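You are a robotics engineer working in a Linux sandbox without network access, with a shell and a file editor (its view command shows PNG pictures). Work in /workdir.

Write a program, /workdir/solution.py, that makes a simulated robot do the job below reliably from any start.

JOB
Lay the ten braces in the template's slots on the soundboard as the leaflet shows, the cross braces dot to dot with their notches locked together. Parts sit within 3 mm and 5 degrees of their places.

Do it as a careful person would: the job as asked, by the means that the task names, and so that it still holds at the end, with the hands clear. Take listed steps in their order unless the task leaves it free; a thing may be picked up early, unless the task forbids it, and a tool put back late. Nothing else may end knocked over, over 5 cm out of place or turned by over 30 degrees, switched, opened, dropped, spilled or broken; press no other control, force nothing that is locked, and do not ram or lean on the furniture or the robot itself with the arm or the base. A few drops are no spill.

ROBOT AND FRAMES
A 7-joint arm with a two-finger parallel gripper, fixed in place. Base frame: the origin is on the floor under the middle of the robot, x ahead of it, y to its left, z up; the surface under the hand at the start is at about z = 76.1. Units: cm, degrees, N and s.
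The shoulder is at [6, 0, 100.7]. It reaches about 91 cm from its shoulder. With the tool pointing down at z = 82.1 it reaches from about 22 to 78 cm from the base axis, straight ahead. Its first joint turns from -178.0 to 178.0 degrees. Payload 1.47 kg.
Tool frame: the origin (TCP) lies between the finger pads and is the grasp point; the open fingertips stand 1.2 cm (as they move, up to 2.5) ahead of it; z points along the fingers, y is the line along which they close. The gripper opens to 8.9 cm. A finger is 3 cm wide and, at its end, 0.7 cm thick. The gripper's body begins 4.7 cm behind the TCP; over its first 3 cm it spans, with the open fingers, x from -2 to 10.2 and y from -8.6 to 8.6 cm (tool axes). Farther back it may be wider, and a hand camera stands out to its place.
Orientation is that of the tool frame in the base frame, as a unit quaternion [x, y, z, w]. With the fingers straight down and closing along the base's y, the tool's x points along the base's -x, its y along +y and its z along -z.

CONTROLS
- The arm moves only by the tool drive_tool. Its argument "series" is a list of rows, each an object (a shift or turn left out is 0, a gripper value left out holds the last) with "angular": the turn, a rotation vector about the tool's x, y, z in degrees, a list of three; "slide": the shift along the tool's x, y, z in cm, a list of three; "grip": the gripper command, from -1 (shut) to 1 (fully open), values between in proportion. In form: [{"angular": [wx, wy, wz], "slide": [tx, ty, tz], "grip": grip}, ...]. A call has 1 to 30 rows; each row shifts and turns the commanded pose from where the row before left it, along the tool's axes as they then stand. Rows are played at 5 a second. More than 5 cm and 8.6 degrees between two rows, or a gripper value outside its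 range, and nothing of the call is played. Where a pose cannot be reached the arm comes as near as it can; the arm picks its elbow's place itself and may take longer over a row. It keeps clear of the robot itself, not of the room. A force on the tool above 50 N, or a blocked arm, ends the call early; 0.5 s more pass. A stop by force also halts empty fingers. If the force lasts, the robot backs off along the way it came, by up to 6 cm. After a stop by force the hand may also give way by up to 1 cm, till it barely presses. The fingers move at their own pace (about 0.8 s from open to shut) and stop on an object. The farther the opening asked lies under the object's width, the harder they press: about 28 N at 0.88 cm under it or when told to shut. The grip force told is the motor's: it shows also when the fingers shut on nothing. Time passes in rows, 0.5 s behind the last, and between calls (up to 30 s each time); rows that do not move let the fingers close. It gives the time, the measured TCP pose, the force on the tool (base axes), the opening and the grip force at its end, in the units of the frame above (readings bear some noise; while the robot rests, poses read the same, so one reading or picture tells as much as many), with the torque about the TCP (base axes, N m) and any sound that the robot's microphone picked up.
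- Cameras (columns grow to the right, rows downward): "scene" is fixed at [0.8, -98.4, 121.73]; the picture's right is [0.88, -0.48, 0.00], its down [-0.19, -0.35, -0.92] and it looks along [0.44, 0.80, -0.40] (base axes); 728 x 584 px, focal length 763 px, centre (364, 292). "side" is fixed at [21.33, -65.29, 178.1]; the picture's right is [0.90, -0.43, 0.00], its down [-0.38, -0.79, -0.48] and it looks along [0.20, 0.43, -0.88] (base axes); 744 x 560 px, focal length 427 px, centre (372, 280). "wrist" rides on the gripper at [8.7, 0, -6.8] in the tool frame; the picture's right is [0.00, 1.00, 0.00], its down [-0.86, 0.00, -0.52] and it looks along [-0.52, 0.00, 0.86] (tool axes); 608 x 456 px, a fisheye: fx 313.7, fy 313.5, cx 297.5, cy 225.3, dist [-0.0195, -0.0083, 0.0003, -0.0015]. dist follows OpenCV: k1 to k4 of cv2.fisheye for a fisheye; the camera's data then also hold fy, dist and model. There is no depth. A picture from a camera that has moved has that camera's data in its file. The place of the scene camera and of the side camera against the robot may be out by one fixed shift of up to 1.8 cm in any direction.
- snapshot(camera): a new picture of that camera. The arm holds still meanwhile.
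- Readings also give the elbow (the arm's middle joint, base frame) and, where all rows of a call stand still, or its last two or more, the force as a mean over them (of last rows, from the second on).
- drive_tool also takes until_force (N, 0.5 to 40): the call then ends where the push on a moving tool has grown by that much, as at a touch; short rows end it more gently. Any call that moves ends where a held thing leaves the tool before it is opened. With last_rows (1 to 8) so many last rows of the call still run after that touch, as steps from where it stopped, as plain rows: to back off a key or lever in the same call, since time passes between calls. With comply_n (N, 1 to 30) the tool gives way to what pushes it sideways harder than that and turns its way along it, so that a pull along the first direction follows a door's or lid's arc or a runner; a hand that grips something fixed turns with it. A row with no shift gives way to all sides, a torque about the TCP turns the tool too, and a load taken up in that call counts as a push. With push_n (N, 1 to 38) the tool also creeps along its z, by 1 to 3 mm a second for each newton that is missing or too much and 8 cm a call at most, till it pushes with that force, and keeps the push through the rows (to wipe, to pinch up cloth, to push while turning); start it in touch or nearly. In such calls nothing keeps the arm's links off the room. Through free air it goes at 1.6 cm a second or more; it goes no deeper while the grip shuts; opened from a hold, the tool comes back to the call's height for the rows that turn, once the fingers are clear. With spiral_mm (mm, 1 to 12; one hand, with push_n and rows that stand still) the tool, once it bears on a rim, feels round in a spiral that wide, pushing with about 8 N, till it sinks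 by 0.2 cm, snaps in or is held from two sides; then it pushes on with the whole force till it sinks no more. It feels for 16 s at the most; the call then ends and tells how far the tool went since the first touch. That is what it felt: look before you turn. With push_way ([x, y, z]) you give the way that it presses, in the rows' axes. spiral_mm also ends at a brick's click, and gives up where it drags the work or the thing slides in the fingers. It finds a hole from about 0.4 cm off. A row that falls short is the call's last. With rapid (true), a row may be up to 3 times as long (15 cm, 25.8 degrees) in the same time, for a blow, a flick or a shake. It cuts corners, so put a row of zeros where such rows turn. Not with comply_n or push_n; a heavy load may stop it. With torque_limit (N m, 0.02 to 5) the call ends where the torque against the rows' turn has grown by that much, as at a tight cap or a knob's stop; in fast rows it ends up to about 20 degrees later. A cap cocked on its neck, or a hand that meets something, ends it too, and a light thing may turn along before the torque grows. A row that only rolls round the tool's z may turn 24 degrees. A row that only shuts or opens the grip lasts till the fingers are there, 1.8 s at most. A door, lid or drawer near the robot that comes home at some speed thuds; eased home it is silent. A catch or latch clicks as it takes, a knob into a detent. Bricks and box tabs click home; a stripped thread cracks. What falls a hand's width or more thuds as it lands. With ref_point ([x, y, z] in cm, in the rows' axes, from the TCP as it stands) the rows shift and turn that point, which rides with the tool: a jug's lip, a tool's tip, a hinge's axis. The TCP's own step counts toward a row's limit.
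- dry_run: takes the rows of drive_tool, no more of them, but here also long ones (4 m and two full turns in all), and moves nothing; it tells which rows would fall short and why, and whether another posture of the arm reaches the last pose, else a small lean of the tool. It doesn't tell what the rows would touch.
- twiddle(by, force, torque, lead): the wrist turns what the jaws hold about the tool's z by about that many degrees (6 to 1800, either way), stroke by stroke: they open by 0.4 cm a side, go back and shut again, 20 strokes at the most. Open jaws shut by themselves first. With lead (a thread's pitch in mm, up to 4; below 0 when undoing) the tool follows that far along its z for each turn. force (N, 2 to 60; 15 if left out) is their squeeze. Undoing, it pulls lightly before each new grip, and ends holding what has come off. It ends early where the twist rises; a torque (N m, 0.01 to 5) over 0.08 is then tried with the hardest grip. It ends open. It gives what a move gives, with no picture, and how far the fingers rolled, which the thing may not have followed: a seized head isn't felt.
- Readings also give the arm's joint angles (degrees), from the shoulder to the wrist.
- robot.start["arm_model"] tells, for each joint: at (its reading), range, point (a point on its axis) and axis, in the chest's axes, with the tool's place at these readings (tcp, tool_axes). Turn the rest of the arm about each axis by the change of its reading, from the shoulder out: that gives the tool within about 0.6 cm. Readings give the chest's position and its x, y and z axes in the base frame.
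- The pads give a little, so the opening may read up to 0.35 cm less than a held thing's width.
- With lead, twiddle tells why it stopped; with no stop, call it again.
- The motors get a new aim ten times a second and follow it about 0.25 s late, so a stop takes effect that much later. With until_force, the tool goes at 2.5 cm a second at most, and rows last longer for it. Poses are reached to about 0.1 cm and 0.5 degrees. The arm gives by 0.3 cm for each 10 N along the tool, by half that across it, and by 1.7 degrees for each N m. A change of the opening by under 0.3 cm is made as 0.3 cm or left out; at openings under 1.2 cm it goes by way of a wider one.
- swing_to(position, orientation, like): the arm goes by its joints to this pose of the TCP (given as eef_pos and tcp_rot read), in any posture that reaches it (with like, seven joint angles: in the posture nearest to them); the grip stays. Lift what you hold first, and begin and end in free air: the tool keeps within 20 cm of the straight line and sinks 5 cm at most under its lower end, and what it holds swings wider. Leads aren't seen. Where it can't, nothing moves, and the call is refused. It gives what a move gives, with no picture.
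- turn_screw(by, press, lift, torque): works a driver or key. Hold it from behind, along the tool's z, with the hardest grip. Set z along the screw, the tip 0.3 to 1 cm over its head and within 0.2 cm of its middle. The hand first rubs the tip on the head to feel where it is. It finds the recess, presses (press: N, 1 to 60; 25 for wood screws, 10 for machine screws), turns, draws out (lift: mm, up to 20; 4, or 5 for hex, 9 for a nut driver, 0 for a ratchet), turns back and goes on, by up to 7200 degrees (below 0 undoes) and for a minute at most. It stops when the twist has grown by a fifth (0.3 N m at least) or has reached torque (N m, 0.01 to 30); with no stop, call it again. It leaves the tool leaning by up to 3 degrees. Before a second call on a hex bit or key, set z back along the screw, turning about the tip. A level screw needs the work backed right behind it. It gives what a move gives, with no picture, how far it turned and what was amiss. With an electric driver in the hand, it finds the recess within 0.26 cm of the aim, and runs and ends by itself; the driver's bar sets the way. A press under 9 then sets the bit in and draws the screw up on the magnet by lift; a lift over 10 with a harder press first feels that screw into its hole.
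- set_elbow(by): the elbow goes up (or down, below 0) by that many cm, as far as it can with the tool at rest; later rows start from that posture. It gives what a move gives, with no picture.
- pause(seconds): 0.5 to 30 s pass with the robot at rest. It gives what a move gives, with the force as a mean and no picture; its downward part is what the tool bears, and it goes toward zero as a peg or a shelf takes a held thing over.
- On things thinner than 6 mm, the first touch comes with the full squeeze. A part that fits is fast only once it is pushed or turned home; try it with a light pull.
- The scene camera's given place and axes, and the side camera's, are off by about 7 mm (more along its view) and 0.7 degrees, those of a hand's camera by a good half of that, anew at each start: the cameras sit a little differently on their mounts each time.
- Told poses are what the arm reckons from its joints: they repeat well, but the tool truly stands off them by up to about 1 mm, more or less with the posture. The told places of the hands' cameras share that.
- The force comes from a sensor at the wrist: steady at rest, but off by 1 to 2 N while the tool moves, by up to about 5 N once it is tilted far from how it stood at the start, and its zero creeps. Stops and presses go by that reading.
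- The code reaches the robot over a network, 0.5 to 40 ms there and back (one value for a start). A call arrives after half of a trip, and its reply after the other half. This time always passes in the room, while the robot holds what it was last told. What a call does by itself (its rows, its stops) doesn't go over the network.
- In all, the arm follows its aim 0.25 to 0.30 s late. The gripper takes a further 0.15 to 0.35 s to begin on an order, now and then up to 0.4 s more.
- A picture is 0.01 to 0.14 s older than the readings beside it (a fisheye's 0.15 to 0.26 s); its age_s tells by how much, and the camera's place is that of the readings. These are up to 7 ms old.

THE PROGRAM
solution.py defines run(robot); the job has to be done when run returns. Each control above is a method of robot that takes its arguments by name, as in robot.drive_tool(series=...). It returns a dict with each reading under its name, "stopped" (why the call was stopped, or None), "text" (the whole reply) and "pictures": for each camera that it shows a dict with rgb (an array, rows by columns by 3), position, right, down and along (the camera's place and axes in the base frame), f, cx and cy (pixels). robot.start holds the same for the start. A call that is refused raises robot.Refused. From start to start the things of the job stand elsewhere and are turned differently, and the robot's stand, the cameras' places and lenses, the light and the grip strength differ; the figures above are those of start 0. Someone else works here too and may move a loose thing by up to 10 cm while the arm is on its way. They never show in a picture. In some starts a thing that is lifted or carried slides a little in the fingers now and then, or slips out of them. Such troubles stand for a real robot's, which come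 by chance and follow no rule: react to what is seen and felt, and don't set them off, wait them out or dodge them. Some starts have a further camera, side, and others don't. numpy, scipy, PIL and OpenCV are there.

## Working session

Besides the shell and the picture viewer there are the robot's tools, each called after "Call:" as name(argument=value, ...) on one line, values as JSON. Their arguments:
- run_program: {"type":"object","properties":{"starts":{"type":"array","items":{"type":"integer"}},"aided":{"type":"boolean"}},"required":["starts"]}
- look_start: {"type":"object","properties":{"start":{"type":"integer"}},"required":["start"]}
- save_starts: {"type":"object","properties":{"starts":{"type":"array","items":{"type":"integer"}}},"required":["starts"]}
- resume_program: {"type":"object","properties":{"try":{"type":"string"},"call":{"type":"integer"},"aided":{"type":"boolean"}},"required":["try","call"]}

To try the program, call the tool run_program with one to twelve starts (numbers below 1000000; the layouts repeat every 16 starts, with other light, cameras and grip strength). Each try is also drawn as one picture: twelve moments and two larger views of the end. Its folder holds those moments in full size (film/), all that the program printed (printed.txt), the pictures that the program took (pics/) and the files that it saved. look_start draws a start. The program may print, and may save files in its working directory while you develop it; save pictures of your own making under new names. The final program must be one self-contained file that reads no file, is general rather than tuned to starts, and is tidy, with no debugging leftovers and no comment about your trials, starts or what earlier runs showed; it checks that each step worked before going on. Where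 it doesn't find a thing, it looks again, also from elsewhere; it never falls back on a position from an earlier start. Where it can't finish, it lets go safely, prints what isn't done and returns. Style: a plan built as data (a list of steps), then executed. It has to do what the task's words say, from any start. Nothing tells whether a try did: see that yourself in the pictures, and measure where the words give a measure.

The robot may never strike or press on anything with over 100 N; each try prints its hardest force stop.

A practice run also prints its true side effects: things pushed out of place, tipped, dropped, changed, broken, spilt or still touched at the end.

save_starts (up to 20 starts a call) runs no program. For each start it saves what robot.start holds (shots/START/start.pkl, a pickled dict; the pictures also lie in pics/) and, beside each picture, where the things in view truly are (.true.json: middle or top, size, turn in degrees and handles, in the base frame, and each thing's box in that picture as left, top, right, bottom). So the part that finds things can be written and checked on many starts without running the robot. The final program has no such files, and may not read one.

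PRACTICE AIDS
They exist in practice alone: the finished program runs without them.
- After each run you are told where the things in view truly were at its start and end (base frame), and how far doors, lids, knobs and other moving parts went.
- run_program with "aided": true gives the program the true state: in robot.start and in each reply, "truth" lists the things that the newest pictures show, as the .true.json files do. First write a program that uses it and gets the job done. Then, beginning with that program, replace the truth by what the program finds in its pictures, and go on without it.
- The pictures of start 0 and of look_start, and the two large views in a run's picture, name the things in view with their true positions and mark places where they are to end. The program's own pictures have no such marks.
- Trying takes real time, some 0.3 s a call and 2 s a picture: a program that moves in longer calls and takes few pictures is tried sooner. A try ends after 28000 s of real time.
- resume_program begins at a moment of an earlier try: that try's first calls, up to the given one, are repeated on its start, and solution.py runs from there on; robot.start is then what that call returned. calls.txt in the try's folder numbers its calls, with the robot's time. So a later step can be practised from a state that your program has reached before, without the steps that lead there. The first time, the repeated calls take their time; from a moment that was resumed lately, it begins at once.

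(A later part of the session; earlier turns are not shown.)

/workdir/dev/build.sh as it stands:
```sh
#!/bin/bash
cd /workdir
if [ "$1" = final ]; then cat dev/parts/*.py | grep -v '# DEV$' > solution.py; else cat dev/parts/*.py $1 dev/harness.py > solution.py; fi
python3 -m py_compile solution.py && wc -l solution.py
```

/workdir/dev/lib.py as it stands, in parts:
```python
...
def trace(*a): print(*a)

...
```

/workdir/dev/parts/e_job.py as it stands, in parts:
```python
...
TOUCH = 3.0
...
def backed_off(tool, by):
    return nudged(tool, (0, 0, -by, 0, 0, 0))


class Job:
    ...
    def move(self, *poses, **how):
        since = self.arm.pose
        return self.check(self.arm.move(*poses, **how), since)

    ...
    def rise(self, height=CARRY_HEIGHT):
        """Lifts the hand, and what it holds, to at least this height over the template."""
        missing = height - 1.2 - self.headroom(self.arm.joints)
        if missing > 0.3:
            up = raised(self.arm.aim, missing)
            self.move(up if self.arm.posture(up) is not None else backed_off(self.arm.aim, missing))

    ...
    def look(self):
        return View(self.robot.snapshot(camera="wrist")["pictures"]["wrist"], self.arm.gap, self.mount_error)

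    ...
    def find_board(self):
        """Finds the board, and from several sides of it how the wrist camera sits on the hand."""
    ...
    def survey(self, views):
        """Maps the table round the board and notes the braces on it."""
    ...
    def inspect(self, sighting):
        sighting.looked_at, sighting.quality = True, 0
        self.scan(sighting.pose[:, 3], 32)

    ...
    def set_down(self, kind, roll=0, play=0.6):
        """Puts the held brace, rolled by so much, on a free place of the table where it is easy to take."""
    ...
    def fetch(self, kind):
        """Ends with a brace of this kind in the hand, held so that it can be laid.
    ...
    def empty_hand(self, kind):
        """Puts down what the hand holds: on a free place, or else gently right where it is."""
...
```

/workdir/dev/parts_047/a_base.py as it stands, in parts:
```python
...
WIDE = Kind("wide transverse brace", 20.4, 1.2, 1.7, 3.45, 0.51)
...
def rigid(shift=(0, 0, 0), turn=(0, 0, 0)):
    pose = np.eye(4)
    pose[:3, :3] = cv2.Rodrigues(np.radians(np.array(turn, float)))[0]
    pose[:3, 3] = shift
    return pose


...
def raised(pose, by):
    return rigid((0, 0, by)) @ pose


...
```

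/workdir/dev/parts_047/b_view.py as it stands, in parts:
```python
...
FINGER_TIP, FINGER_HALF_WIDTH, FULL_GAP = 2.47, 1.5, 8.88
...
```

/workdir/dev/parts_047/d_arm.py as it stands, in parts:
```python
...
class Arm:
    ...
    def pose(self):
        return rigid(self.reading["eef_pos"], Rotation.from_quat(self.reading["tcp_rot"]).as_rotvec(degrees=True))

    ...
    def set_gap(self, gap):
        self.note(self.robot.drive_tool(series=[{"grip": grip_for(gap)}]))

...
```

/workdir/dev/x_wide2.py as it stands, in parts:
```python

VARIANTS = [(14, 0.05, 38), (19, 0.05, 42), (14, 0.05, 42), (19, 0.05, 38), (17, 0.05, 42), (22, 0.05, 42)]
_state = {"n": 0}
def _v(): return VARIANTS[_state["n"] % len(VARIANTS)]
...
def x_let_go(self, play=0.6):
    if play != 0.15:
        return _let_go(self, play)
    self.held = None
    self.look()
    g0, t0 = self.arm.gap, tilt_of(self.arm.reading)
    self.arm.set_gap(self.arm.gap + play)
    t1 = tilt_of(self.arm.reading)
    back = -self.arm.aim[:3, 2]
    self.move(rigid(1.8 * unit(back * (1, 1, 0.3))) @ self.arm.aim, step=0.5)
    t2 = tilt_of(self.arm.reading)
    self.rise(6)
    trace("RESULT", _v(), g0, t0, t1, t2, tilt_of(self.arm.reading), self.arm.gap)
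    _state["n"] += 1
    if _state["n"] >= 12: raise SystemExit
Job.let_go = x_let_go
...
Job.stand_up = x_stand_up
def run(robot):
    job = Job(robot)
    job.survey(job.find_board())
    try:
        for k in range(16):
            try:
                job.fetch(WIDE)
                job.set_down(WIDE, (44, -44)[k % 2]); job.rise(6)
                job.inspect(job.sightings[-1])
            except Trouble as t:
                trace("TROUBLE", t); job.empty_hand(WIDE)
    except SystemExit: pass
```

Call:
run_program(starts=[6,11,32,35], aided=true)

```text
start 6: the program ran to its end; ended at 3366 s after 2142 calls; force stops 0; side effects: none; picture: runs/049_start6/film.png
truly, at the start (base frame, cm): red-dotted cross brace middle [21.6, 62.7, 74.8], turned 40.0 degrees; blue-dotted cross brace middle [16.6, 67.0, 74.8], turned -133.0 degrees; long tone bar middle [4.9, 73.1, 74.7], turned -72.0 degrees; short tone bar middle [76.1, -2.0, 74.7], turned -159.0 degrees; wide transverse brace middle [78.0, 32.3, 74.8], turned -128.0 degrees; narrow transverse brace middle [69.9, 14.5, 74.7], turned 41.0 degrees; finger brace middle [31.0, 24.3, 74.7], turned -72.0 degrees; finger brace middle [56.5, 16.4, 74.7], turned -153.0 degrees; finger brace middle [53.3, 2.8, 74.7], turned -59.0 degrees; finger brace middle [67.0, 29.5, 74.7], turned -123.0 degrees
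truly, at the end (base frame, cm): red-dotted cross brace middle [21.6, 62.7, 74.8], turned 40.0 degrees; blue-dotted cross brace middle [16.6, 67.0, 74.8], turned -133.0 degrees; long tone bar middle [4.9, 73.1, 74.7], turned -72.0 degrees; short tone bar middle [76.1, -2.0, 74.7], turned -159.0 degrees; wide transverse brace middle [66.3, 18.5, 74.6], turned 43.0 degrees; narrow transverse brace middle [69.9, 14.5, 74.7], turned 41.0 degrees; finger brace middle [31.0, 24.3, 74.7], turned -72.0 degrees; finger brace middle [53.9, 20.1, 74.7], turned -138.0 degrees; finger brace middle [53.3, 2.8, 74.7], turned -59.0 degrees; finger brace middle [63.7, 36.4, 74.3], turned -44.0 degrees; leaflet middle [68.5, 62.6, 87.3], turned -41.0 degrees

start 11: the program ran to its end; ended at 4299 s after 2873 calls; force stops 1, the hardest at 50 N; side effects: none; picture: runs/049_start11/film.png
truly, at the start (base frame, cm): red-dotted cross brace middle [10.0, 64.5, 74.8], turned 63.0 degrees; blue-dotted cross brace middle [-0.5, 72.2, 74.8], turned 23.0 degrees; long tone bar middle [18.1, 59.9, 74.7], turned 46.0 degrees; short tone bar middle [55.8, 40.5, 74.7], turned 151.0 degrees; wide transverse brace middle [73.7, 30.7, 74.8], turned -116.0 degrees; narrow transverse brace middle [79.4, 5.5, 74.7], turned 38.0 degrees; finger brace middle [54.8, -4.2, 74.7], turned -95.0 degrees; finger brace middle [58.6, 18.1, 74.7], turned 77.0 degrees; finger brace middle [64.9, -3.7, 74.7], turned 118.0 degrees; finger brace middle [52.5, 11.4, 74.7], turned -9.0 degrees
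truly, at the end (base frame, cm): red-dotted cross brace middle [10.0, 64.5, 74.8], turned 63.0 degrees; blue-dotted cross brace middle [-0.5, 72.2, 74.8], turned 23.0 degrees; long tone bar middle [18.1, 59.9, 74.7], turned 46.0 degrees; short tone bar middle [55.8, 40.5, 74.7], turned 151.0 degrees; wide transverse brace middle [66.3, 1.1, 74.6], turned 178.0 degrees; narrow transverse brace middle [82.9, 0.5, 74.7], turned 34.0 degrees; finger brace middle [55.1, -9.2, 74.7], turned -100.0 degrees; finger brace middle [58.6, 18.1, 74.7], turned 77.0 degrees; finger brace middle [69.8, -11.1, 74.7], turned 123.0 degrees; finger brace middle [52.5, 11.4, 74.7], turned -9.0 degrees
solution.py:806: RuntimeWarning: Mean of empty slice.
  ends = [max(shares[tag], found[edges.tags == tag].mean()) > 0.5
  ret = ret.dtype.type(ret / rcount)

start 32: the program ran to its end; ended at 1641 s after 1091 calls; force stops 1, the hardest at 50 N; side effects: none; picture: runs/049_start32/film.png
truly, at the start (base frame, cm): red-dotted cross brace middle [46.1, 29.1, 74.8], turned -7.0 degrees; blue-dotted cross brace middle [37.8, 22.1, 74.8], turned 10.0 degrees; long tone bar middle [45.5, 45.5, 74.7], turned 54.0 degrees; short tone bar middle [57.5, -46.6, 74.7], turned -170.0 degrees; wide transverse brace middle [35.1, -35.6, 74.8], turned -7.0 degrees; narrow transverse brace middle [70.9, -33.5, 74.7], turned 26.0 degrees; finger brace middle [40.3, -56.9, 74.7], turned 50.0 degrees; finger brace middle [25.9, -41.3, 74.7], turned 145.0 degrees; finger brace middle [39.9, -50.9, 74.7], turned 95.0 degrees; finger brace middle [30.3, -30.3, 74.7], turned -36.0 degrees; leaflet middle [75.8, 1.8, 87.3], turned -77.0 degrees
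truly, at the end (base frame, cm): red-dotted cross brace middle [46.1, 29.1, 74.8], turned -7.0 degrees; blue-dotted cross brace middle [37.8, 22.1, 74.8], turned 10.0 degrees; long tone bar middle [45.5, 45.5, 74.7], turned 54.0 degrees; short tone bar middle [62.3, -45.0, 74.7], turned -177.0 degrees; wide transverse brace middle [47.6, -32.3, 74.6], turned -16.0 degrees; narrow transverse brace middle [70.9, -33.5, 74.7], turned 26.0 degrees; finger brace middle [40.3, -56.9, 74.7], turned 50.0 degrees; finger brace middle [25.9, -41.3, 74.7], turned 145.0 degrees; finger brace middle [39.9, -50.9, 74.7], turned 95.0 degrees; finger brace middle [30.3, -30.3, 74.7], turned -36.0 degrees

start 35: the program ran to its end; ended at 915 s after 579 calls; force stops 0; side effects: none; picture: runs/049_start35/film.png
truly, at the start (base frame, cm): red-dotted cross brace middle [49.1, 32.2, 74.8], turned -1.0 degrees; blue-dotted cross brace middle [53.4, 39.3, 74.8], turned 6.0 degrees; long tone bar middle [64.5, 52.6, 74.7], turned 96.0 degrees; short tone bar middle [44.4, -29.8, 74.7], turned -164.0 degrees; wide transverse brace middle [66.7, -29.5, 74.8], turned -147.0 degrees; narrow transverse brace middle [48.6, -39.9, 74.7], turned -7.0 degrees; finger brace middle [29.8, -3.0, 74.7], turned -31.0 degrees; finger brace middle [32.4, -21.3, 74.7], turned 107.0 degrees; finger brace middle [68.3, -42.4, 74.7], turned 124.0 degrees; finger brace middle [30.3, -43.4, 74.7], turned 87.0 degrees
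truly, at the end (base frame, cm): red-dotted cross brace middle [49.1, 32.2, 74.8], turned -1.0 degrees; blue-dotted cross brace middle [53.4, 39.3, 74.8], turned 6.0 degrees; long tone bar middle [64.5, 52.6, 74.7], turned 96.0 degrees; short tone bar middle [44.4, -29.8, 74.7], turned -164.0 degrees; wide transverse brace middle [63.9, -31.8, 74.8], turned 142.0 degrees; narrow transverse brace middle [48.6, -39.9, 74.7], turned -7.0 degrees; finger brace middle [29.8, -3.0, 74.7], turned -31.0 degrees; finger brace middle [32.4, -21.3, 74.7], turned 107.0 degrees; finger brace middle [68.3, -42.4, 74.7], turned 124.0 degrees; finger brace middle [30.3, -43.4, 74.7], turned 87.0 degrees; leaflet middle [80.3, 1.4, 87.3], turned -79.0 degrees
```

```bash
cd /workdir; for f in runs/049*/trace.txt; do echo $f; grep "RESULT\|TROUBLE\|force limit\|above 50" $f | sed 's/  */ /g' | cut -c1-120; grep "closed" $f | awk '{printf "%s ", $4}'; echo; done
```

```text
runs/049_start11/trace.txt
[67|14] RESULT (14, 0.05, 38) 1.8 (41, 74.0) (90, 74.0) (90, 74.0) (90, 74.0) 1.96
[108|21] RESULT (19, 0.05, 42) 1.8 (30, 74.0) (90, 74.0) (90, 74.0) (90, 74.0) 1.99
[133|25] RESULT (14, 0.05, 42) 1.8 (37, 74.1) (90, 74.0) (90, 74.0) (90, 74.0) 1.96
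[160|29] RESULT (19, 0.05, 38) 1.8 (34, 74.0) (90, 74.0) (90, 74.0) (90, 74.0) 1.96
[187|33] RESULT (17, 0.05, 42) 1.8 (32, 74.0) (90, 74.0) (90, 74.0) (90, 74.0) 1.99
[298|58] TROUBLE it was not found, or could not be taken
[556|112] TROUBLE it was not found, or could not be taken
[654|136] TROUBLE it was not found, or could not be taken
[826|177] TROUBLE it was not found, or could not be taken
[959|201] TROUBLE it was not found, or could not be taken
[1131|239] TROUBLE it was not found, or could not be taken
[1317|275] TROUBLE it was not found, or could not be taken
[1553|326] TROUBLE it was not found, or could not be taken
[1783|376] TROUBLE it was not found, or could not be taken
[1967|412] TROUBLE it was not found, or could not be taken
[2206|466] TROUBLE it was not found, or could not be taken
[2381|501] TROUBLE it was not found, or could not be taken
[2565|539] TROUBLE it was not found, or could not be taken
[2700|562] TROUBLE it was not found, or could not be taken
[2873|597] TROUBLE it was not found, or could not be taken
1.2 1.8 1.84 1.8 1.84 1.84 0.0 0.0 1.68 0.0 0.0 1.73 0.0 0.0 0.0 0.0 1.68 0.0 0.0 0.0 0.0 0.0 0.0 1.68 0.0 0.0 0.0 0.0 0.0 0.0 0.0 0.0 0.0 0.0 0.0 0.0 0.0 1.68 0.0 0.0 0.0 1.68 0.0 0.0 0.0 0.0 1.73 1.68 0.0 0.0 1.73 0.0 0.0 1.73 0.0 0.0 1.73 0.0 0.0 0.0 1.68 0.0 1.73 0.0 0.0 0.0 0.0 1.68 0.0 0.0 0.0 1.68 0.0 0.0 0.0 1.68 0.0 1.68 0.0 0.0 0.0 0.0 0.0 0.0 1.73 0.0 0.0 0.0 0.0 1.68 0.0 0.0 0.0 0.0 1.68 0.0 0.0 1.73 
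runs/049_start32/trace.txt
[66|14] RESULT (14, 0.05, 38) 1.8 (39, 74.0) (90, 74.0) (90, 74.0) (90, 74.0) 2.01
[93|18] RESULT (19, 0.05, 42) 1.8 (33, 74.0) (45, 74.0) (0, 74.0) (0, 74.0) 1.97
[142|26] RESULT (14, 0.05, 42) 1.8 (35, 74.1) (90, 74.0) (90, 74.0) (90, 74.0) 1.97
[169|30] RESULT (19, 0.05, 38) 1.84 (32, 74.0) (33, 74.0) (0, 74.0) (0, 74.0) 2.04
[220|38] RESULT (17, 0.05, 42) 1.84 (31, 74.0) (51, 74.0) (0, 74.0) (0, 74.0) 2.01
[271|46] RESULT (22, 0.05, 42) 1.8 (24, 74.0) (0, 74.0) (0, 74.0) (0, 74.0) 1.97
[320|54] RESULT (14, 0.05, 38) 1.8 (39, 74.0) (90, 74.0) (90, 74.0) (90, 74.0) 2.01
[347|58] RESULT (19, 0.05, 42) 1.84 (29, 74.0) (90, 74.0) (90, 74.0) (90, 74.0) 2.01
[372|62] RESULT (14, 0.05, 42) 1.77 (38, 74.0) (90, 74.0) (90, 74.0) (90, 74.0) 1.97
[399|66] RESULT (19, 0.05, 38) 1.84 (33, 74.0) (90, 74.0) (90, 74.0) (90, 74.0) 2.01
[426|70] RESULT (17, 0.05, 42) 1.84 (31, 74.0) (90, 74.0) (90, 74.0) (90, 74.0) 2.01
[443|73] TROUBLE it slipped out of the fingers
[636|112] TROUBLE it slipped out of the fingers
[654|115] TROUBLE it slipped out of the fingers
[672|118] TROUBLE it slipped out of the fingers
[707|124] TROUBLE it slipped out of the fingers
[745|129] TROUBLE it slipped out of the fingers
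[831|144] TROUBLE it slipped out of the fingers
[960|162] TROUBLE it slipped out of the fingers
[995|168] TROUBLE it slipped out of the fingers
[1070|180] TROUBLE it slipped out of the fingers
[1091|184] TROUBLE it slipped out of the fingers
1.19 1.84 1.84 1.19 1.84 1.84 1.19 1.84 1.19 1.8 1.19 1.84 1.84 1.84 1.84 1.84 1.77 0.0 0.0 0.0 0.0 0.0 0.0 1.73 1.77 1.77 1.77 0.0 1.77 1.67 1.77 0.0 0.0 0.0 0.0 1.77 1.67 0.0 0.0 1.73 0.0 1.67 1.77 0.0 1.77 0.0 0.0 1.67 1.77 1.77 
runs/049_start35/trace.txt
[66|14] RESULT (14, 0.05, 38) 1.84 (38, 74.0) (61, 74.0) (0, 74.0) (0, 74.0) 2.0
[110|21] TROUBLE it slipped out of the fingers
[175|32] RESULT (19, 0.05, 42) 1.84 (29, 74.0) (90, 74.0) (90, 74.0) (90, 74.0) 2.0
[200|36] RESULT (14, 0.05, 42) 1.84 (34, 74.1) (90, 74.0) (90, 74.0) (90, 74.0) 2.0
[227|40] RESULT (19, 0.05, 38) 1.84 (33, 74.0) (90, 74.0) (90, 74.0) (90, 74.0) 2.04
[255|44] RESULT (17, 0.05, 42) 1.84 (31, 74.0) (52, 74.0) (0, 74.0) (0, 74.0) 2.04
[306|52] RESULT (22, 0.05, 42) 1.8 (25, 74.0) (0, 74.0) (0, 74.0) (0, 74.0) 1.96
[355|60] RESULT (14, 0.05, 38) 1.84 (38, 74.0) (62, 74.0) (0, 74.0) (0, 74.0) 2.0
[406|68] RESULT (19, 0.05, 42) 1.84 (29, 74.0) (90, 74.0) (90, 74.0) (90, 74.0) 2.0
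[431|72] RESULT (14, 0.05, 42) 1.84 (34, 74.1) (90, 74.0) (90, 74.0) (90, 74.0) 2.0
[458|76] RESULT (19, 0.05, 38) 1.84 (33, 74.0) (47, 74.0) (0, 74.0) (0, 74.0) 2.04
[510|84] RESULT (17, 0.05, 42) 1.84 (31, 74.0) (51, 74.0) (0, 74.0) (0, 74.0) 2.04
[552|91] TROUBLE it slipped out of the fingers
[579|95] RESULT (22, 0.05, 42) 1.8 (25, 74.0) (0, 74.0) (0, 74.0) (0, 74.0) 1.92
1.2 1.84 1.2 1.84 1.2 1.84 1.84 1.84 1.84 1.2 1.8 1.2 1.84 1.2 1.84 1.84 1.84 1.2 1.84 1.2 1.8 1.8 
runs/049_start6/trace.txt
[67|14] RESULT (14, 0.05, 38) 1.76 (44, 74.0) (90, 74.0) (90, 74.0) (90, 74.0) 1.93
[94|18] RESULT (19, 0.05, 42) 1.79 (33, 74.0) (44, 74.0) (0, 74.0) (0, 74.0) 1.96
[143|26] RESULT (14, 0.05, 42) 1.76 (40, 74.0) (52, 74.0) (0, 74.0) (0, 74.0) 1.93
[194|34] RESULT (19, 0.05, 38) 1.79 (38, 74.0) (48, 74.0) (0, 74.0) (0, 74.0) 1.96
[246|42] RESULT (17, 0.05, 42) 1.76 (36, 74.0) (90, 74.0) (90, 74.0) (90, 74.0) 1.96
[290|49] RESULT (22, 0.05, 42) 1.76 (29, 74.0) (27, 74.0) (0, 74.0) (0, 74.0) 1.96
[339|57] RESULT (14, 0.05, 38) 1.76 (44, 74.0) (55, 74.0) (0, 74.0) (0, 74.0) 1.93
[390|65] RESULT (19, 0.05, 42) 1.79 (33, 74.0) (44, 74.0) (0, 74.0) (0, 74.0) 1.96
[442|73] RESULT (14, 0.05, 42) 1.76 (39, 74.0) (55, 74.0) (90, 74.0) (90, 74.0) 1.93
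[470|77] RESULT (19, 0.05, 38) 1.79 (37, 74.0) (90, 74.0) (90, 74.0) (90, 74.0) 1.96
[497|81] RESULT (17, 0.05, 42) 1.76 (36, 74.0) (90, 74.0) (90, 74.0) (90, 74.0) 1.88
[700|125] TROUBLE it was not found, or could not be taken
[943|176] TROUBLE it was not found, or could not be taken
[1201|226] TROUBLE it was not found, or could not be taken
[1353|250] TROUBLE it was not found, or could not be taken
[1486|272] TROUBLE it was not found, or could not be taken
[1654|305] TROUBLE it was not found, or could not be taken
[1797|326] TROUBLE it was not found, or could not be taken
[1968|360] TROUBLE it was not found, or could not be taken
[2142|393] TROUBLE it was not found, or could not be taken
1.2 1.79 1.79 1.2 1.79 1.2 1.79 1.2 1.79 0.0 1.79 1.2 1.79 1.2 1.79 1.2 1.79 1.79 1.79 0.0 0.0 1.68 0.0 0.0 1.68 0.0 0.0 1.68 0.0 0.0 1.71 0.0 0.0 1.71 0.0 0.0 1.71 0.0 0.0 1.68 0.0 1.68 0.0 1.68 0.0 1.68 0.0 0.0 0.0 0.0 0.0 1.68 0.0 1.68 0.0 0.0 1.68 0.0 0.0 1.68 0.0 0.0 1.68 0.0 1.68 0.0 1.71 0.0 0.0 0.0 1.68 0.0 0.0 1.71 0.0 1.68 0.0 1.68 0.0 0.0 1.68 
```

```bash
cd /workdir && python3 - <<'E'
s=open('dev/x_wide2.py').read()
s=s.replace("VARIANTS = [(14, 0.05, 38), (19, 0.05, 42), (14, 0.05, 42), (19, 0.05, 38), (17, 0.05, 42), (22, 0.05, 42)]","VARIANTS = [(14, 0.24, 38, 0.2), (14, 0.24, 33, 0.3), (14, 0.15, 33, 0.2), (14, 0.24, 38, 0.32)]")
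s=s.replace("    self.look()\n    g0, t0","    self.look()\n    self.move(raised(self.arm.aim, -_v()[3]), step=0.1)\n    f0 = self.arm.reading['ft_force']\n    g0, t0")
s=s.replace('trace("RESULT", _v(), g0,','trace("RESULT", _v(), f0, g0,')
s=s.replace('>= 12: raise','>= 8: raise')
s=s.replace('''def run(robot):''','''_look = Job.look
def x_look(self):
    if self.arm.reading["time_s"] > 750: raise SystemExit
    return _look(self)
Job.look = x_look
def run(robot):''')
open('dev/x_wide3.py','w').write(s)
E
dev/build.sh dev/x_wide3.py
```

```text
1945 solution.py
```

Call:
run_program(starts=[6,11,32,35], aided=true)

```text
start 6: the program ran to its end; ended at 461 s after 260 calls; force stops 0; side effects: none; picture: runs/050_start6/film.png
truly, at the start (base frame, cm): red-dotted cross brace middle [21.6, 62.7, 74.8], turned 40.0 degrees; blue-dotted cross brace middle [16.6, 67.0, 74.8], turned -133.0 degrees; long tone bar middle [4.9, 73.1, 74.7], turned -72.0 degrees; short tone bar middle [76.1, -2.0, 74.7], turned -159.0 degrees; wide transverse brace middle [78.0, 32.3, 74.8], turned -128.0 degrees; narrow transverse brace middle [69.9, 14.5, 74.7], turned 41.0 degrees; finger brace middle [31.0, 24.3, 74.7], turned -72.0 degrees; finger brace middle [56.5, 16.4, 74.7], turned -153.0 degrees; finger brace middle [53.3, 2.8, 74.7], turned -59.0 degrees; finger brace middle [67.0, 29.5, 74.7], turned -123.0 degrees
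truly, at the end (base frame, cm): red-dotted cross brace middle [21.6, 62.7, 74.8], turned 40.0 degrees; blue-dotted cross brace middle [16.6, 67.0, 74.8], turned -133.0 degrees; long tone bar middle [4.9, 73.1, 74.7], turned -72.0 degrees; short tone bar middle [76.1, -2.0, 74.7], turned -159.0 degrees; wide transverse brace middle [61.3, -2.2, 74.6], turned -54.0 degrees; narrow transverse brace middle [69.9, 14.5, 74.7], turned 41.0 degrees; finger brace middle [31.0, 24.3, 74.7], turned -72.0 degrees; finger brace middle [56.5, 16.4, 74.7], turned -153.0 degrees; finger brace middle [53.3, 2.8, 74.7], turned -59.0 degrees; finger brace middle [67.0, 29.5, 74.7], turned -123.0 degrees

start 11: the program ran to its end; ended at 471 s after 282 calls; force stops 0; side effects: none; picture: runs/050_start11/film.png
truly, at the start (base frame, cm): red-dotted cross brace middle [10.0, 64.5, 74.8], turned 63.0 degrees; blue-dotted cross brace middle [-0.5, 72.2, 74.8], turned 23.0 degrees; long tone bar middle [18.1, 59.9, 74.7], turned 46.0 degrees; short tone bar middle [55.8, 40.5, 74.7], turned 151.0 degrees; wide transverse brace middle [73.7, 30.7, 74.8], turned -116.0 degrees; narrow transverse brace middle [79.4, 5.5, 74.7], turned 38.0 degrees; finger brace middle [54.8, -4.2, 74.7], turned -95.0 degrees; finger brace middle [58.6, 18.1, 74.7], turned 77.0 degrees; finger brace middle [64.9, -3.7, 74.7], turned 118.0 degrees; finger brace middle [52.5, 11.4, 74.7], turned -9.0 degrees
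truly, at the end (base frame, cm): red-dotted cross brace middle [10.0, 64.5, 74.8], turned 63.0 degrees; blue-dotted cross brace middle [-0.5, 72.2, 74.8], turned 23.0 degrees; long tone bar middle [18.1, 59.9, 74.7], turned 46.0 degrees; short tone bar middle [55.8, 40.5, 74.7], turned 151.0 degrees; wide transverse brace middle [65.4, 10.7, 74.8], turned -150.0 degrees; narrow transverse brace middle [79.4, 5.5, 74.7], turned 38.0 degrees; finger brace middle [54.8, -4.2, 74.7], turned -95.0 degrees; finger brace middle [58.6, 18.1, 74.7], turned 77.0 degrees; finger brace middle [64.9, -3.7, 74.7], turned 118.0 degrees; finger brace middle [52.5, 11.4, 74.7], turned -9.0 degrees

start 32: the program ran to its end; ended at 631 s after 401 calls; force stops 0; side effects: none; picture: runs/050_start32/film.png
truly, at the start (base frame, cm): red-dotted cross brace middle [46.1, 29.1, 74.8], turned -7.0 degrees; blue-dotted cross brace middle [37.8, 22.1, 74.8], turned 10.0 degrees; long tone bar middle [45.5, 45.5, 74.7], turned 54.0 degrees; short tone bar middle [57.5, -46.6, 74.7], turned -170.0 degrees; wide transverse brace middle [35.1, -35.6, 74.8], turned -7.0 degrees; narrow transverse brace middle [70.9, -33.5, 74.7], turned 26.0 degrees; finger brace middle [40.3, -56.9, 74.7], turned 50.0 degrees; finger brace middle [25.9, -41.3, 74.7], turned 145.0 degrees; finger brace middle [39.9, -50.9, 74.7], turned 95.0 degrees; finger brace middle [30.3, -30.3, 74.7], turned -36.0 degrees; leaflet middle [75.8, 1.8, 87.3], turned -77.0 degrees
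truly, at the end (base frame, cm): red-dotted cross brace middle [46.1, 29.1, 74.8], turned -7.0 degrees; blue-dotted cross brace middle [37.8, 22.1, 74.8], turned 10.0 degrees; long tone bar middle [45.5, 45.5, 74.7], turned 54.0 degrees; short tone bar middle [57.5, -46.6, 74.7], turned -170.0 degrees; wide transverse brace middle [35.8, -41.6, 74.6], turned -37.0 degrees; narrow transverse brace middle [70.9, -33.5, 74.7], turned 26.0 degrees; finger brace middle [40.3, -56.9, 74.7], turned 50.0 degrees; finger brace middle [25.9, -41.3, 74.7], turned 145.0 degrees; finger brace middle [39.9, -50.9, 74.7], turned 95.0 degrees; finger brace middle [30.3, -30.3, 74.7], turned -36.0 degrees

start 35: the program ran to its end; ended at 577 s after 363 calls; force stops 0; side effects: none; picture: runs/050_start35/film.png
truly, at the start (base frame, cm): red-dotted cross brace middle [49.1, 32.2, 74.8], turned -1.0 degrees; blue-dotted cross brace middle [53.4, 39.3, 74.8], turned 6.0 degrees; long tone bar middle [64.5, 52.6, 74.7], turned 96.0 degrees; short tone bar middle [44.4, -29.8, 74.7], turned -164.0 degrees; wide transverse brace middle [66.7, -29.5, 74.8], turned -147.0 degrees; narrow transverse brace middle [48.6, -39.9, 74.7], turned -7.0 degrees; finger brace middle [29.8, -3.0, 74.7], turned -31.0 degrees; finger brace middle [32.4, -21.3, 74.7], turned 107.0 degrees; finger brace middle [68.3, -42.4, 74.7], turned 124.0 degrees; finger brace middle [30.3, -43.4, 74.7], turned 87.0 degrees
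truly, at the end (base frame, cm): red-dotted cross brace middle [49.1, 32.2, 74.8], turned -1.0 degrees; blue-dotted cross brace middle [53.4, 39.3, 74.8], turned 6.0 degrees; long tone bar middle [64.5, 52.6, 74.7], turned 96.0 degrees; short tone bar middle [44.4, -29.8, 74.7], turned -164.0 degrees; wide transverse brace middle [66.5, -24.4, 74.6], turned 151.0 degrees; narrow transverse brace middle [48.6, -39.9, 74.7], turned -7.0 degrees; finger brace middle [29.8, -3.0, 74.7], turned -31.0 degrees; finger brace middle [32.4, -21.3, 74.7], turned 107.0 degrees; finger brace middle [68.3, -42.4, 74.7], turned 124.0 degrees; finger brace middle [30.3, -43.4, 74.7], turned 87.0 degrees; leaflet middle [80.3, 1.4, 87.3], turned -79.0 degrees
```

```bash
cd /workdir; for f in runs/050*/trace.txt; do echo $f; grep "RESULT\|TROUBLE\|force limit\|above 50" $f | sed 's/  */ /g' | cut -c1-140; done; grep -h "STOPPED" runs/049_start11/trace.txt runs/049_start32/trace.txt | grep -v "as much as was asked\|left the tool" | cut -c1-200
```

```text
runs/050_start11/trace.txt
[69|14] RESULT (14, 0.24, 38, 0.2) [-1.4, -0.2, 4.0] 1.76 (38, 74.0) (90, 74.0) (90, 74.0) (90, 74.0) 1.88
[96|18] RESULT (14, 0.24, 33, 0.3) [-2.0, -0.2, 5.1] 1.76 (42, 74.0) (90, 74.0) (90, 74.0) (90, 74.0) 1.96
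[123|22] RESULT (14, 0.15, 33, 0.2) [-1.0, -0.5, 3.7] 1.8 (43, 74.0) (90, 74.0) (90, 74.0) (90, 74.0) 1.96
[150|26] RESULT (14, 0.24, 38, 0.32) [-1.8, -0.6, 5.5] 1.8 (38, 74.0) (47, 74.0) (0, 74.0) (0, 74.0) 1.96
[201|34] RESULT (14, 0.24, 38, 0.2) [-1.5, -0.8, 3.4] 1.76 (38, 74.0) (90, 74.0) (90, 74.0) (90, 74.0) 1.88
[228|38] RESULT (14, 0.24, 33, 0.3) [-1.9, -1.0, 5.0] 1.76 (43, 73.9) (90, 74.0) (90, 74.0) (90, 74.0) 1.88
[255|42] RESULT (14, 0.15, 33, 0.2) [-1.0, -0.7, 3.7] 1.8 (43, 74.0) (90, 74.0) (90, 74.0) (90, 74.0) 1.96
[282|46] RESULT (14, 0.24, 38, 0.32) [-1.0, -0.9, 4.7] 1.8 (38, 74.0) (48, 74.0) (0, 74.0) (0, 74.0) 1.96
runs/050_start32/trace.txt
[68|14] RESULT (14, 0.24, 38, 0.2) [-1.2, -0.5, 4.8] 1.8 (38, 74.0) (48, 74.0) (0, 74.0) (0, 74.0) 1.97
[119|22] RESULT (14, 0.24, 33, 0.3) [-1.0, 1.2, 5.9] 1.8 (43, 73.9) (52, 74.0) (0, 74.0) (0, 74.0) 1.97
[170|30] RESULT (14, 0.15, 33, 0.2) [0.4, -1.4, 4.2] 1.77 (43, 74.0) (90, 74.0) (90, 74.0) (90, 74.0) 1.97
[197|34] RESULT (14, 0.24, 38, 0.32) [-1.6, 0.2, 6.7] 1.8 (38, 74.0) (48, 74.0) (0, 74.0) (0, 74.0) 1.97
[248|42] RESULT (14, 0.24, 38, 0.2) [-0.3, 2.0, 4.6] 1.8 (38, 74.0) (49, 74.0) (0, 74.0) (0, 74.0) 1.97
[299|50] RESULT (14, 0.24, 33, 0.3) [-1.6, 0.3, 6.2] 1.8 (43, 73.9) (53, 74.0) (0, 74.0) (0, 74.0) 1.97
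[350|58] RESULT (14, 0.15, 33, 0.2) [-0.2, 0.5, 4.4] 1.8 (43, 74.0) (53, 74.0) (0, 74.0) (0, 74.0) 1.97
[401|66] RESULT (14, 0.24, 38, 0.32) [-1.2, 0.2, 6.8] 1.77 (41, 73.9) (90, 74.0) (90, 74.0) (90, 74.0) 1.9
runs/050_start35/trace.txt
[68|14] RESULT (14, 0.24, 38, 0.2) [-0.8, 0.4, 3.3] 1.8 (37, 74.0) (41, 74.0) (0, 74.0) (0, 74.0) 1.96
[119|22] RESULT (14, 0.24, 33, 0.3) [-1.2, 0.5, 5.0] 1.8 (43, 73.9) (90, 74.0) (90, 74.0) (90, 74.0) 1.96
[146|26] RESULT (14, 0.15, 33, 0.2) [-0.7, 0.5, 3.4] 1.8 (43, 74.0) (90, 74.0) (90, 74.0) (90, 74.0) 1.92
[163|29] TROUBLE it slipped out of the fingers
[190|33] RESULT (14, 0.24, 38, 0.32) [-0.9, 0.6, 5.0] 1.76 (40, 74.0) (90, 74.0) (90, 74.0) (90, 74.0) 1.96
[217|37] RESULT (14, 0.24, 38, 0.2) [-0.7, 0.1, 3.3] 1.8 (38, 74.0) (46, 74.0) (0, 74.0) (0, 74.0) 1.96
[268|45] RESULT (14, 0.24, 33, 0.3) [-1.3, 0.7, 4.8] 1.76 (43, 74.0) (90, 74.0) (90, 74.0) (90, 74.0) 1.96
[295|49] RESULT (14, 0.15, 33, 0.2) [-0.6, 0.4, 3.2] 1.8 (43, 74.0) (90, 74.0) (90, 74.0) (90, 74.0) 2.0
[312|52] TROUBLE it slipped out of the fingers
[363|60] RESULT (14, 0.24, 38, 0.32) [-1.0, 0.5, 4.8] 1.8 (38, 74.0) (90, 74.0) (90, 74.0) (90, 74.0) 1.96
runs/050_start6/trace.txt
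[69|14] RESULT (14, 0.24, 38, 0.2) [-1.3, -0.1, 4.0] 1.76 (38, 74.0) (90, 74.0) (90, 74.0) (90, 74.0) 1.96
[96|18] RESULT (14, 0.24, 33, 0.3) [-1.9, -0.1, 6.8] 1.76 (43, 73.9) (90, 74.0) (90, 74.0) (90, 74.0) 1.93
[123|22] RESULT (14, 0.15, 33, 0.2) [-0.9, -0.1, 4.4] 1.76 (46, 73.9) (90, 74.0) (90, 74.0) (90, 74.0) 1.93
[150|26] RESULT (14, 0.24, 38, 0.32) [-0.8, -0.4, 6.2] 1.76 (38, 74.0) (90, 74.0) (90, 74.0) (90, 74.0) 1.96
[178|30] RESULT (14, 0.24, 38, 0.2) [-0.7, -0.2, 4.2] 1.76 (38, 74.0) (90, 74.0) (90, 74.0) (90, 74.0) 1.93
[206|34] RESULT (14, 0.24, 33, 0.3) [-1.4, -0.2, 6.2] 1.76 (43, 73.9) (90, 74.0) (90, 74.0) (90, 74.0) 1.96
[233|38] RESULT (14, 0.15, 33, 0.2) [-0.8, -0.1, 4.5] 1.76 (45, 73.9) (90, 74.0) (90, 74.0) (90, 74.0) 1.96
[260|42] RESULT (14, 0.24, 38, 0.32) [-1.1, -0.3, 6.4] 1.76 (38, 74.0) (90, 74.0) (90, 74.0) (90, 74.0) 1.96
[2683|558] STOPPED drive_tool stopped in row 1: the force on the tool passed its limit at 50 N (the readings are from after the stop); the commanded pose is now the measured one
[545|91] STOPPED drive_tool stopped in row 1: the force on the tool passed its limit at 50 N (the readings are from after the stop); the commanded pose is now the measured one
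```

```bash
cd /workdir && cat > dev/x_roll.py <<'E'

VARIANTS = [(0.6, 0.12), (0.45, 0.12), (0.75, 0.12), (0.6, 0.25), (0.3, 0.2), (0.6, 0.05)]
_state = {"n": 0}
def _v(): return VARIANTS[_state["n"] % len(VARIANTS)]
def tilt_of(reading):
    T = [t for t in reading.get('truth', []) if t['name'] == WIDE.name]
    return T and (T[0]['tilt'], *T[0]['centre'][:2])
def lean_for(kind): return 0.01
_fit = fit_on_table
def fit_on_table(*a):
    r = _fit(*a); _state["brace"] = r[0]
    return r
_grip = Job.grip
def x_grip(self, shape, grasp):
    if shape.upright or not grasp.good:
        return _grip(self, shape, grasp)
    at, press = _v()
    brace = _state["brace"]; top = brace[:3, 2]
    self.arm.set_gap(3.0)
    gap = self.arm.gap
    tool = grasp.tool.copy()
    tool[:3, 3] = brace[:3, 3] + (at + gap / 2) * top + (0, 0, 0.6 + FINGER_TIP)
    self.move(raised(tool, 0.7), step=0.5, force=5)
    s = self.move(raised(tool, -0.5), step=0.06, force=TOUCH)
    self.move(raised(self.arm.aim, -press), step=0.1)
    f0, log = self.arm.reading["ft_force"], [tilt_of(self.arm.reading)]
    h = self.arm.pose[2, 3] - tool[2, 3]
    for k in range(3):
        self.move(rigid(-0.7 * top) @ self.arm.aim, step=0.15)
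        log.append((tilt_of(self.arm.reading), self.arm.reading["ft_force"][2]))
    self.move(backed_off(self.arm.aim, 10))
    trace("RESULT", _v(), round(h, 2), f0[2], log, tilt_of(self.arm.reading))
    _state["n"] += 1
    if _state["n"] >= 8: raise SystemExit
    return False
Job.grip = x_grip
_look = Job.look
def x_look(self):
    if self.arm.reading["time_s"] > 600: raise SystemExit
    return _look(self)
Job.look = x_look
def run(robot):
    job = Job(robot)
    job.survey(job.find_board())
    try:
        for k in range(16):
            try:
                job.fetch(WIDE)
                job.set_down(WIDE, (44, -44)[k % 2]); job.rise(6)
                job.inspect(job.sightings[-1])
            except Trouble as t:
                trace("TROUBLE", t); job.empty_hand(WIDE)
    except SystemExit: pass
E
sed -i 's/^    return False\nJob.grip/XX/' dev/x_roll.py; python3 - <<'E'
p='/workdir/dev/x_roll.py'
s=open(p).read()
s=s.replace('''    if _state["n"] >= 8: raise SystemExit
    return False''','''    if _state["n"] >= 8: raise SystemExit
    for other in self.sightings: other.tries = 0
    return False''')
open(p,'w').write(s)
E
dev/build.sh dev/x_roll.py
```

```text
1947 solution.py
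```

Call:
run_program(starts=[6,11,32,35], aided=true)

```text
start 6: the program ran to its end; ended at 324 s after 194 calls; force stops 0; side effects: none; picture: runs/051_start6/film.png
truly, at the start (base frame, cm): red-dotted cross brace middle [21.6, 62.7, 74.8], turned 40.0 degrees; blue-dotted cross brace middle [16.6, 67.0, 74.8], turned -133.0 degrees; long tone bar middle [4.9, 73.1, 74.7], turned -72.0 degrees; short tone bar middle [76.1, -2.0, 74.7], turned -159.0 degrees; wide transverse brace middle [78.0, 32.3, 74.8], turned -128.0 degrees; narrow transverse brace middle [69.9, 14.5, 74.7], turned 41.0 degrees; finger brace middle [31.0, 24.3, 74.7], turned -72.0 degrees; finger brace middle [56.5, 16.4, 74.7], turned -153.0 degrees; finger brace middle [53.3, 2.8, 74.7], turned -59.0 degrees; finger brace middle [67.0, 29.5, 74.7], turned -123.0 degrees
truly, at the end (base frame, cm): red-dotted cross brace middle [21.6, 62.7, 74.8], turned 40.0 degrees; blue-dotted cross brace middle [16.6, 67.0, 74.8], turned -133.0 degrees; long tone bar middle [4.9, 73.1, 74.7], turned -72.0 degrees; short tone bar middle [76.1, -2.0, 74.7], turned -159.0 degrees; wide transverse brace middle [70.1, 4.3, 74.6], turned -133.0 degrees; narrow transverse brace middle [69.9, 14.5, 74.7], turned 41.0 degrees; finger brace middle [31.0, 24.3, 74.7], turned -72.0 degrees; finger brace middle [56.5, 16.4, 74.7], turned -153.0 degrees; finger brace middle [53.3, 2.8, 74.7], turned -59.0 degrees; finger brace middle [67.0, 29.5, 74.7], turned -123.0 degrees

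start 11: the program ran to its end; ended at 354 s after 218 calls; force stops 0; side effects: none; picture: runs/051_start11/film.png
truly, at the start (base frame, cm): red-dotted cross brace middle [10.0, 64.5, 74.8], turned 63.0 degrees; blue-dotted cross brace middle [-0.5, 72.2, 74.8], turned 23.0 degrees; long tone bar middle [18.1, 59.9, 74.7], turned 46.0 degrees; short tone bar middle [55.8, 40.5, 74.7], turned 151.0 degrees; wide transverse brace middle [73.7, 30.7, 74.8], turned -116.0 degrees; narrow transverse brace middle [79.4, 5.5, 74.7], turned 38.0 degrees; finger brace middle [54.8, -4.2, 74.7], turned -95.0 degrees; finger brace middle [58.6, 18.1, 74.7], turned 77.0 degrees; finger brace middle [64.9, -3.7, 74.7], turned 118.0 degrees; finger brace middle [52.5, 11.4, 74.7], turned -9.0 degrees
truly, at the end (base frame, cm): red-dotted cross brace middle [10.0, 64.5, 74.8], turned 63.0 degrees; blue-dotted cross brace middle [-0.5, 72.2, 74.8], turned 23.0 degrees; long tone bar middle [18.1, 59.9, 74.7], turned 46.0 degrees; short tone bar middle [55.8, 40.5, 74.7], turned 151.0 degrees; wide transverse brace middle [71.9, 15.0, 74.6], turned -120.0 degrees; narrow transverse brace middle [79.4, 5.5, 74.7], turned 38.0 degrees; finger brace middle [54.8, -4.2, 74.7], turned -95.0 degrees; finger brace middle [58.6, 18.1, 74.7], turned 77.0 degrees; finger brace middle [64.9, -3.7, 74.7], turned 118.0 degrees; finger brace middle [52.5, 11.4, 74.7], turned -9.0 degrees

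start 32: the program ran to its end; ended at 291 s after 193 calls; force stops 0; side effects: none; picture: runs/051_start32/film.png
truly, at the start (base frame, cm): red-dotted cross brace middle [46.1, 29.1, 74.8], turned -7.0 degrees; blue-dotted cross brace middle [37.8, 22.1, 74.8], turned 10.0 degrees; long tone bar middle [45.5, 45.5, 74.7], turned 54.0 degrees; short tone bar middle [57.5, -46.6, 74.7], turned -170.0 degrees; wide transverse brace middle [35.1, -35.6, 74.8], turned -7.0 degrees; narrow transverse brace middle [70.9, -33.5, 74.7], turned 26.0 degrees; finger brace middle [40.3, -56.9, 74.7], turned 50.0 degrees; finger brace middle [25.9, -41.3, 74.7], turned 145.0 degrees; finger brace middle [39.9, -50.9, 74.7], turned 95.0 degrees; finger brace middle [30.3, -30.3, 74.7], turned -36.0 degrees; leaflet middle [75.8, 1.8, 87.3], turned -77.0 degrees
truly, at the end (base frame, cm): red-dotted cross brace middle [46.1, 29.1, 74.8], turned -7.0 degrees; blue-dotted cross brace middle [37.8, 22.1, 74.8], turned 10.0 degrees; long tone bar middle [45.5, 45.5, 74.7], turned 54.0 degrees; short tone bar middle [57.5, -46.6, 74.7], turned -170.0 degrees; wide transverse brace middle [36.8, -36.5, 74.6], turned -35.0 degrees; narrow transverse brace middle [70.9, -33.5, 74.7], turned 26.0 degrees; finger brace middle [40.3, -56.9, 74.7], turned 50.0 degrees; finger brace middle [25.9, -41.3, 74.7], turned 145.0 degrees; finger brace middle [39.9, -50.9, 74.7], turned 95.0 degrees; finger brace middle [30.4, -30.2, 74.7], turned -35.0 degrees

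start 35: the program ran to its end; ended at 353 s after 234 calls; force stops 0; side effects: none; picture: runs/051_start35/film.png
truly, at the start (base frame, cm): red-dotted cross brace middle [49.1, 32.2, 74.8], turned -1.0 degrees; blue-dotted cross brace middle [53.4, 39.3, 74.8], turned 6.0 degrees; long tone bar middle [64.5, 52.6, 74.7], turned 96.0 degrees; short tone bar middle [44.4, -29.8, 74.7], turned -164.0 degrees; wide transverse brace middle [66.7, -29.5, 74.8], turned -147.0 degrees; narrow transverse brace middle [48.6, -39.9, 74.7], turned -7.0 degrees; finger brace middle [29.8, -3.0, 74.7], turned -31.0 degrees; finger brace middle [32.4, -21.3, 74.7], turned 107.0 degrees; finger brace middle [68.3, -42.4, 74.7], turned 124.0 degrees; finger brace middle [30.3, -43.4, 74.7], turned 87.0 degrees
truly, at the end (base frame, cm): red-dotted cross brace middle [49.1, 32.2, 74.8], turned -1.0 degrees; blue-dotted cross brace middle [53.4, 39.3, 74.8], turned 6.0 degrees; long tone bar middle [64.5, 52.6, 74.7], turned 96.0 degrees; short tone bar middle [44.4, -29.8, 74.7], turned -164.0 degrees; wide transverse brace middle [65.9, -27.8, 74.6], turned 155.0 degrees; narrow transverse brace middle [48.6, -39.9, 74.7], turned -7.0 degrees; finger brace middle [29.8, -3.0, 74.7], turned -31.0 degrees; finger brace middle [32.4, -21.3, 74.7], turned 107.0 degrees; finger brace middle [68.3, -42.4, 74.7], turned 124.0 degrees; finger brace middle [30.3, -43.4, 74.7], turned 87.0 degrees; leaflet middle [80.3, 1.4, 87.3], turned -79.0 degrees
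```

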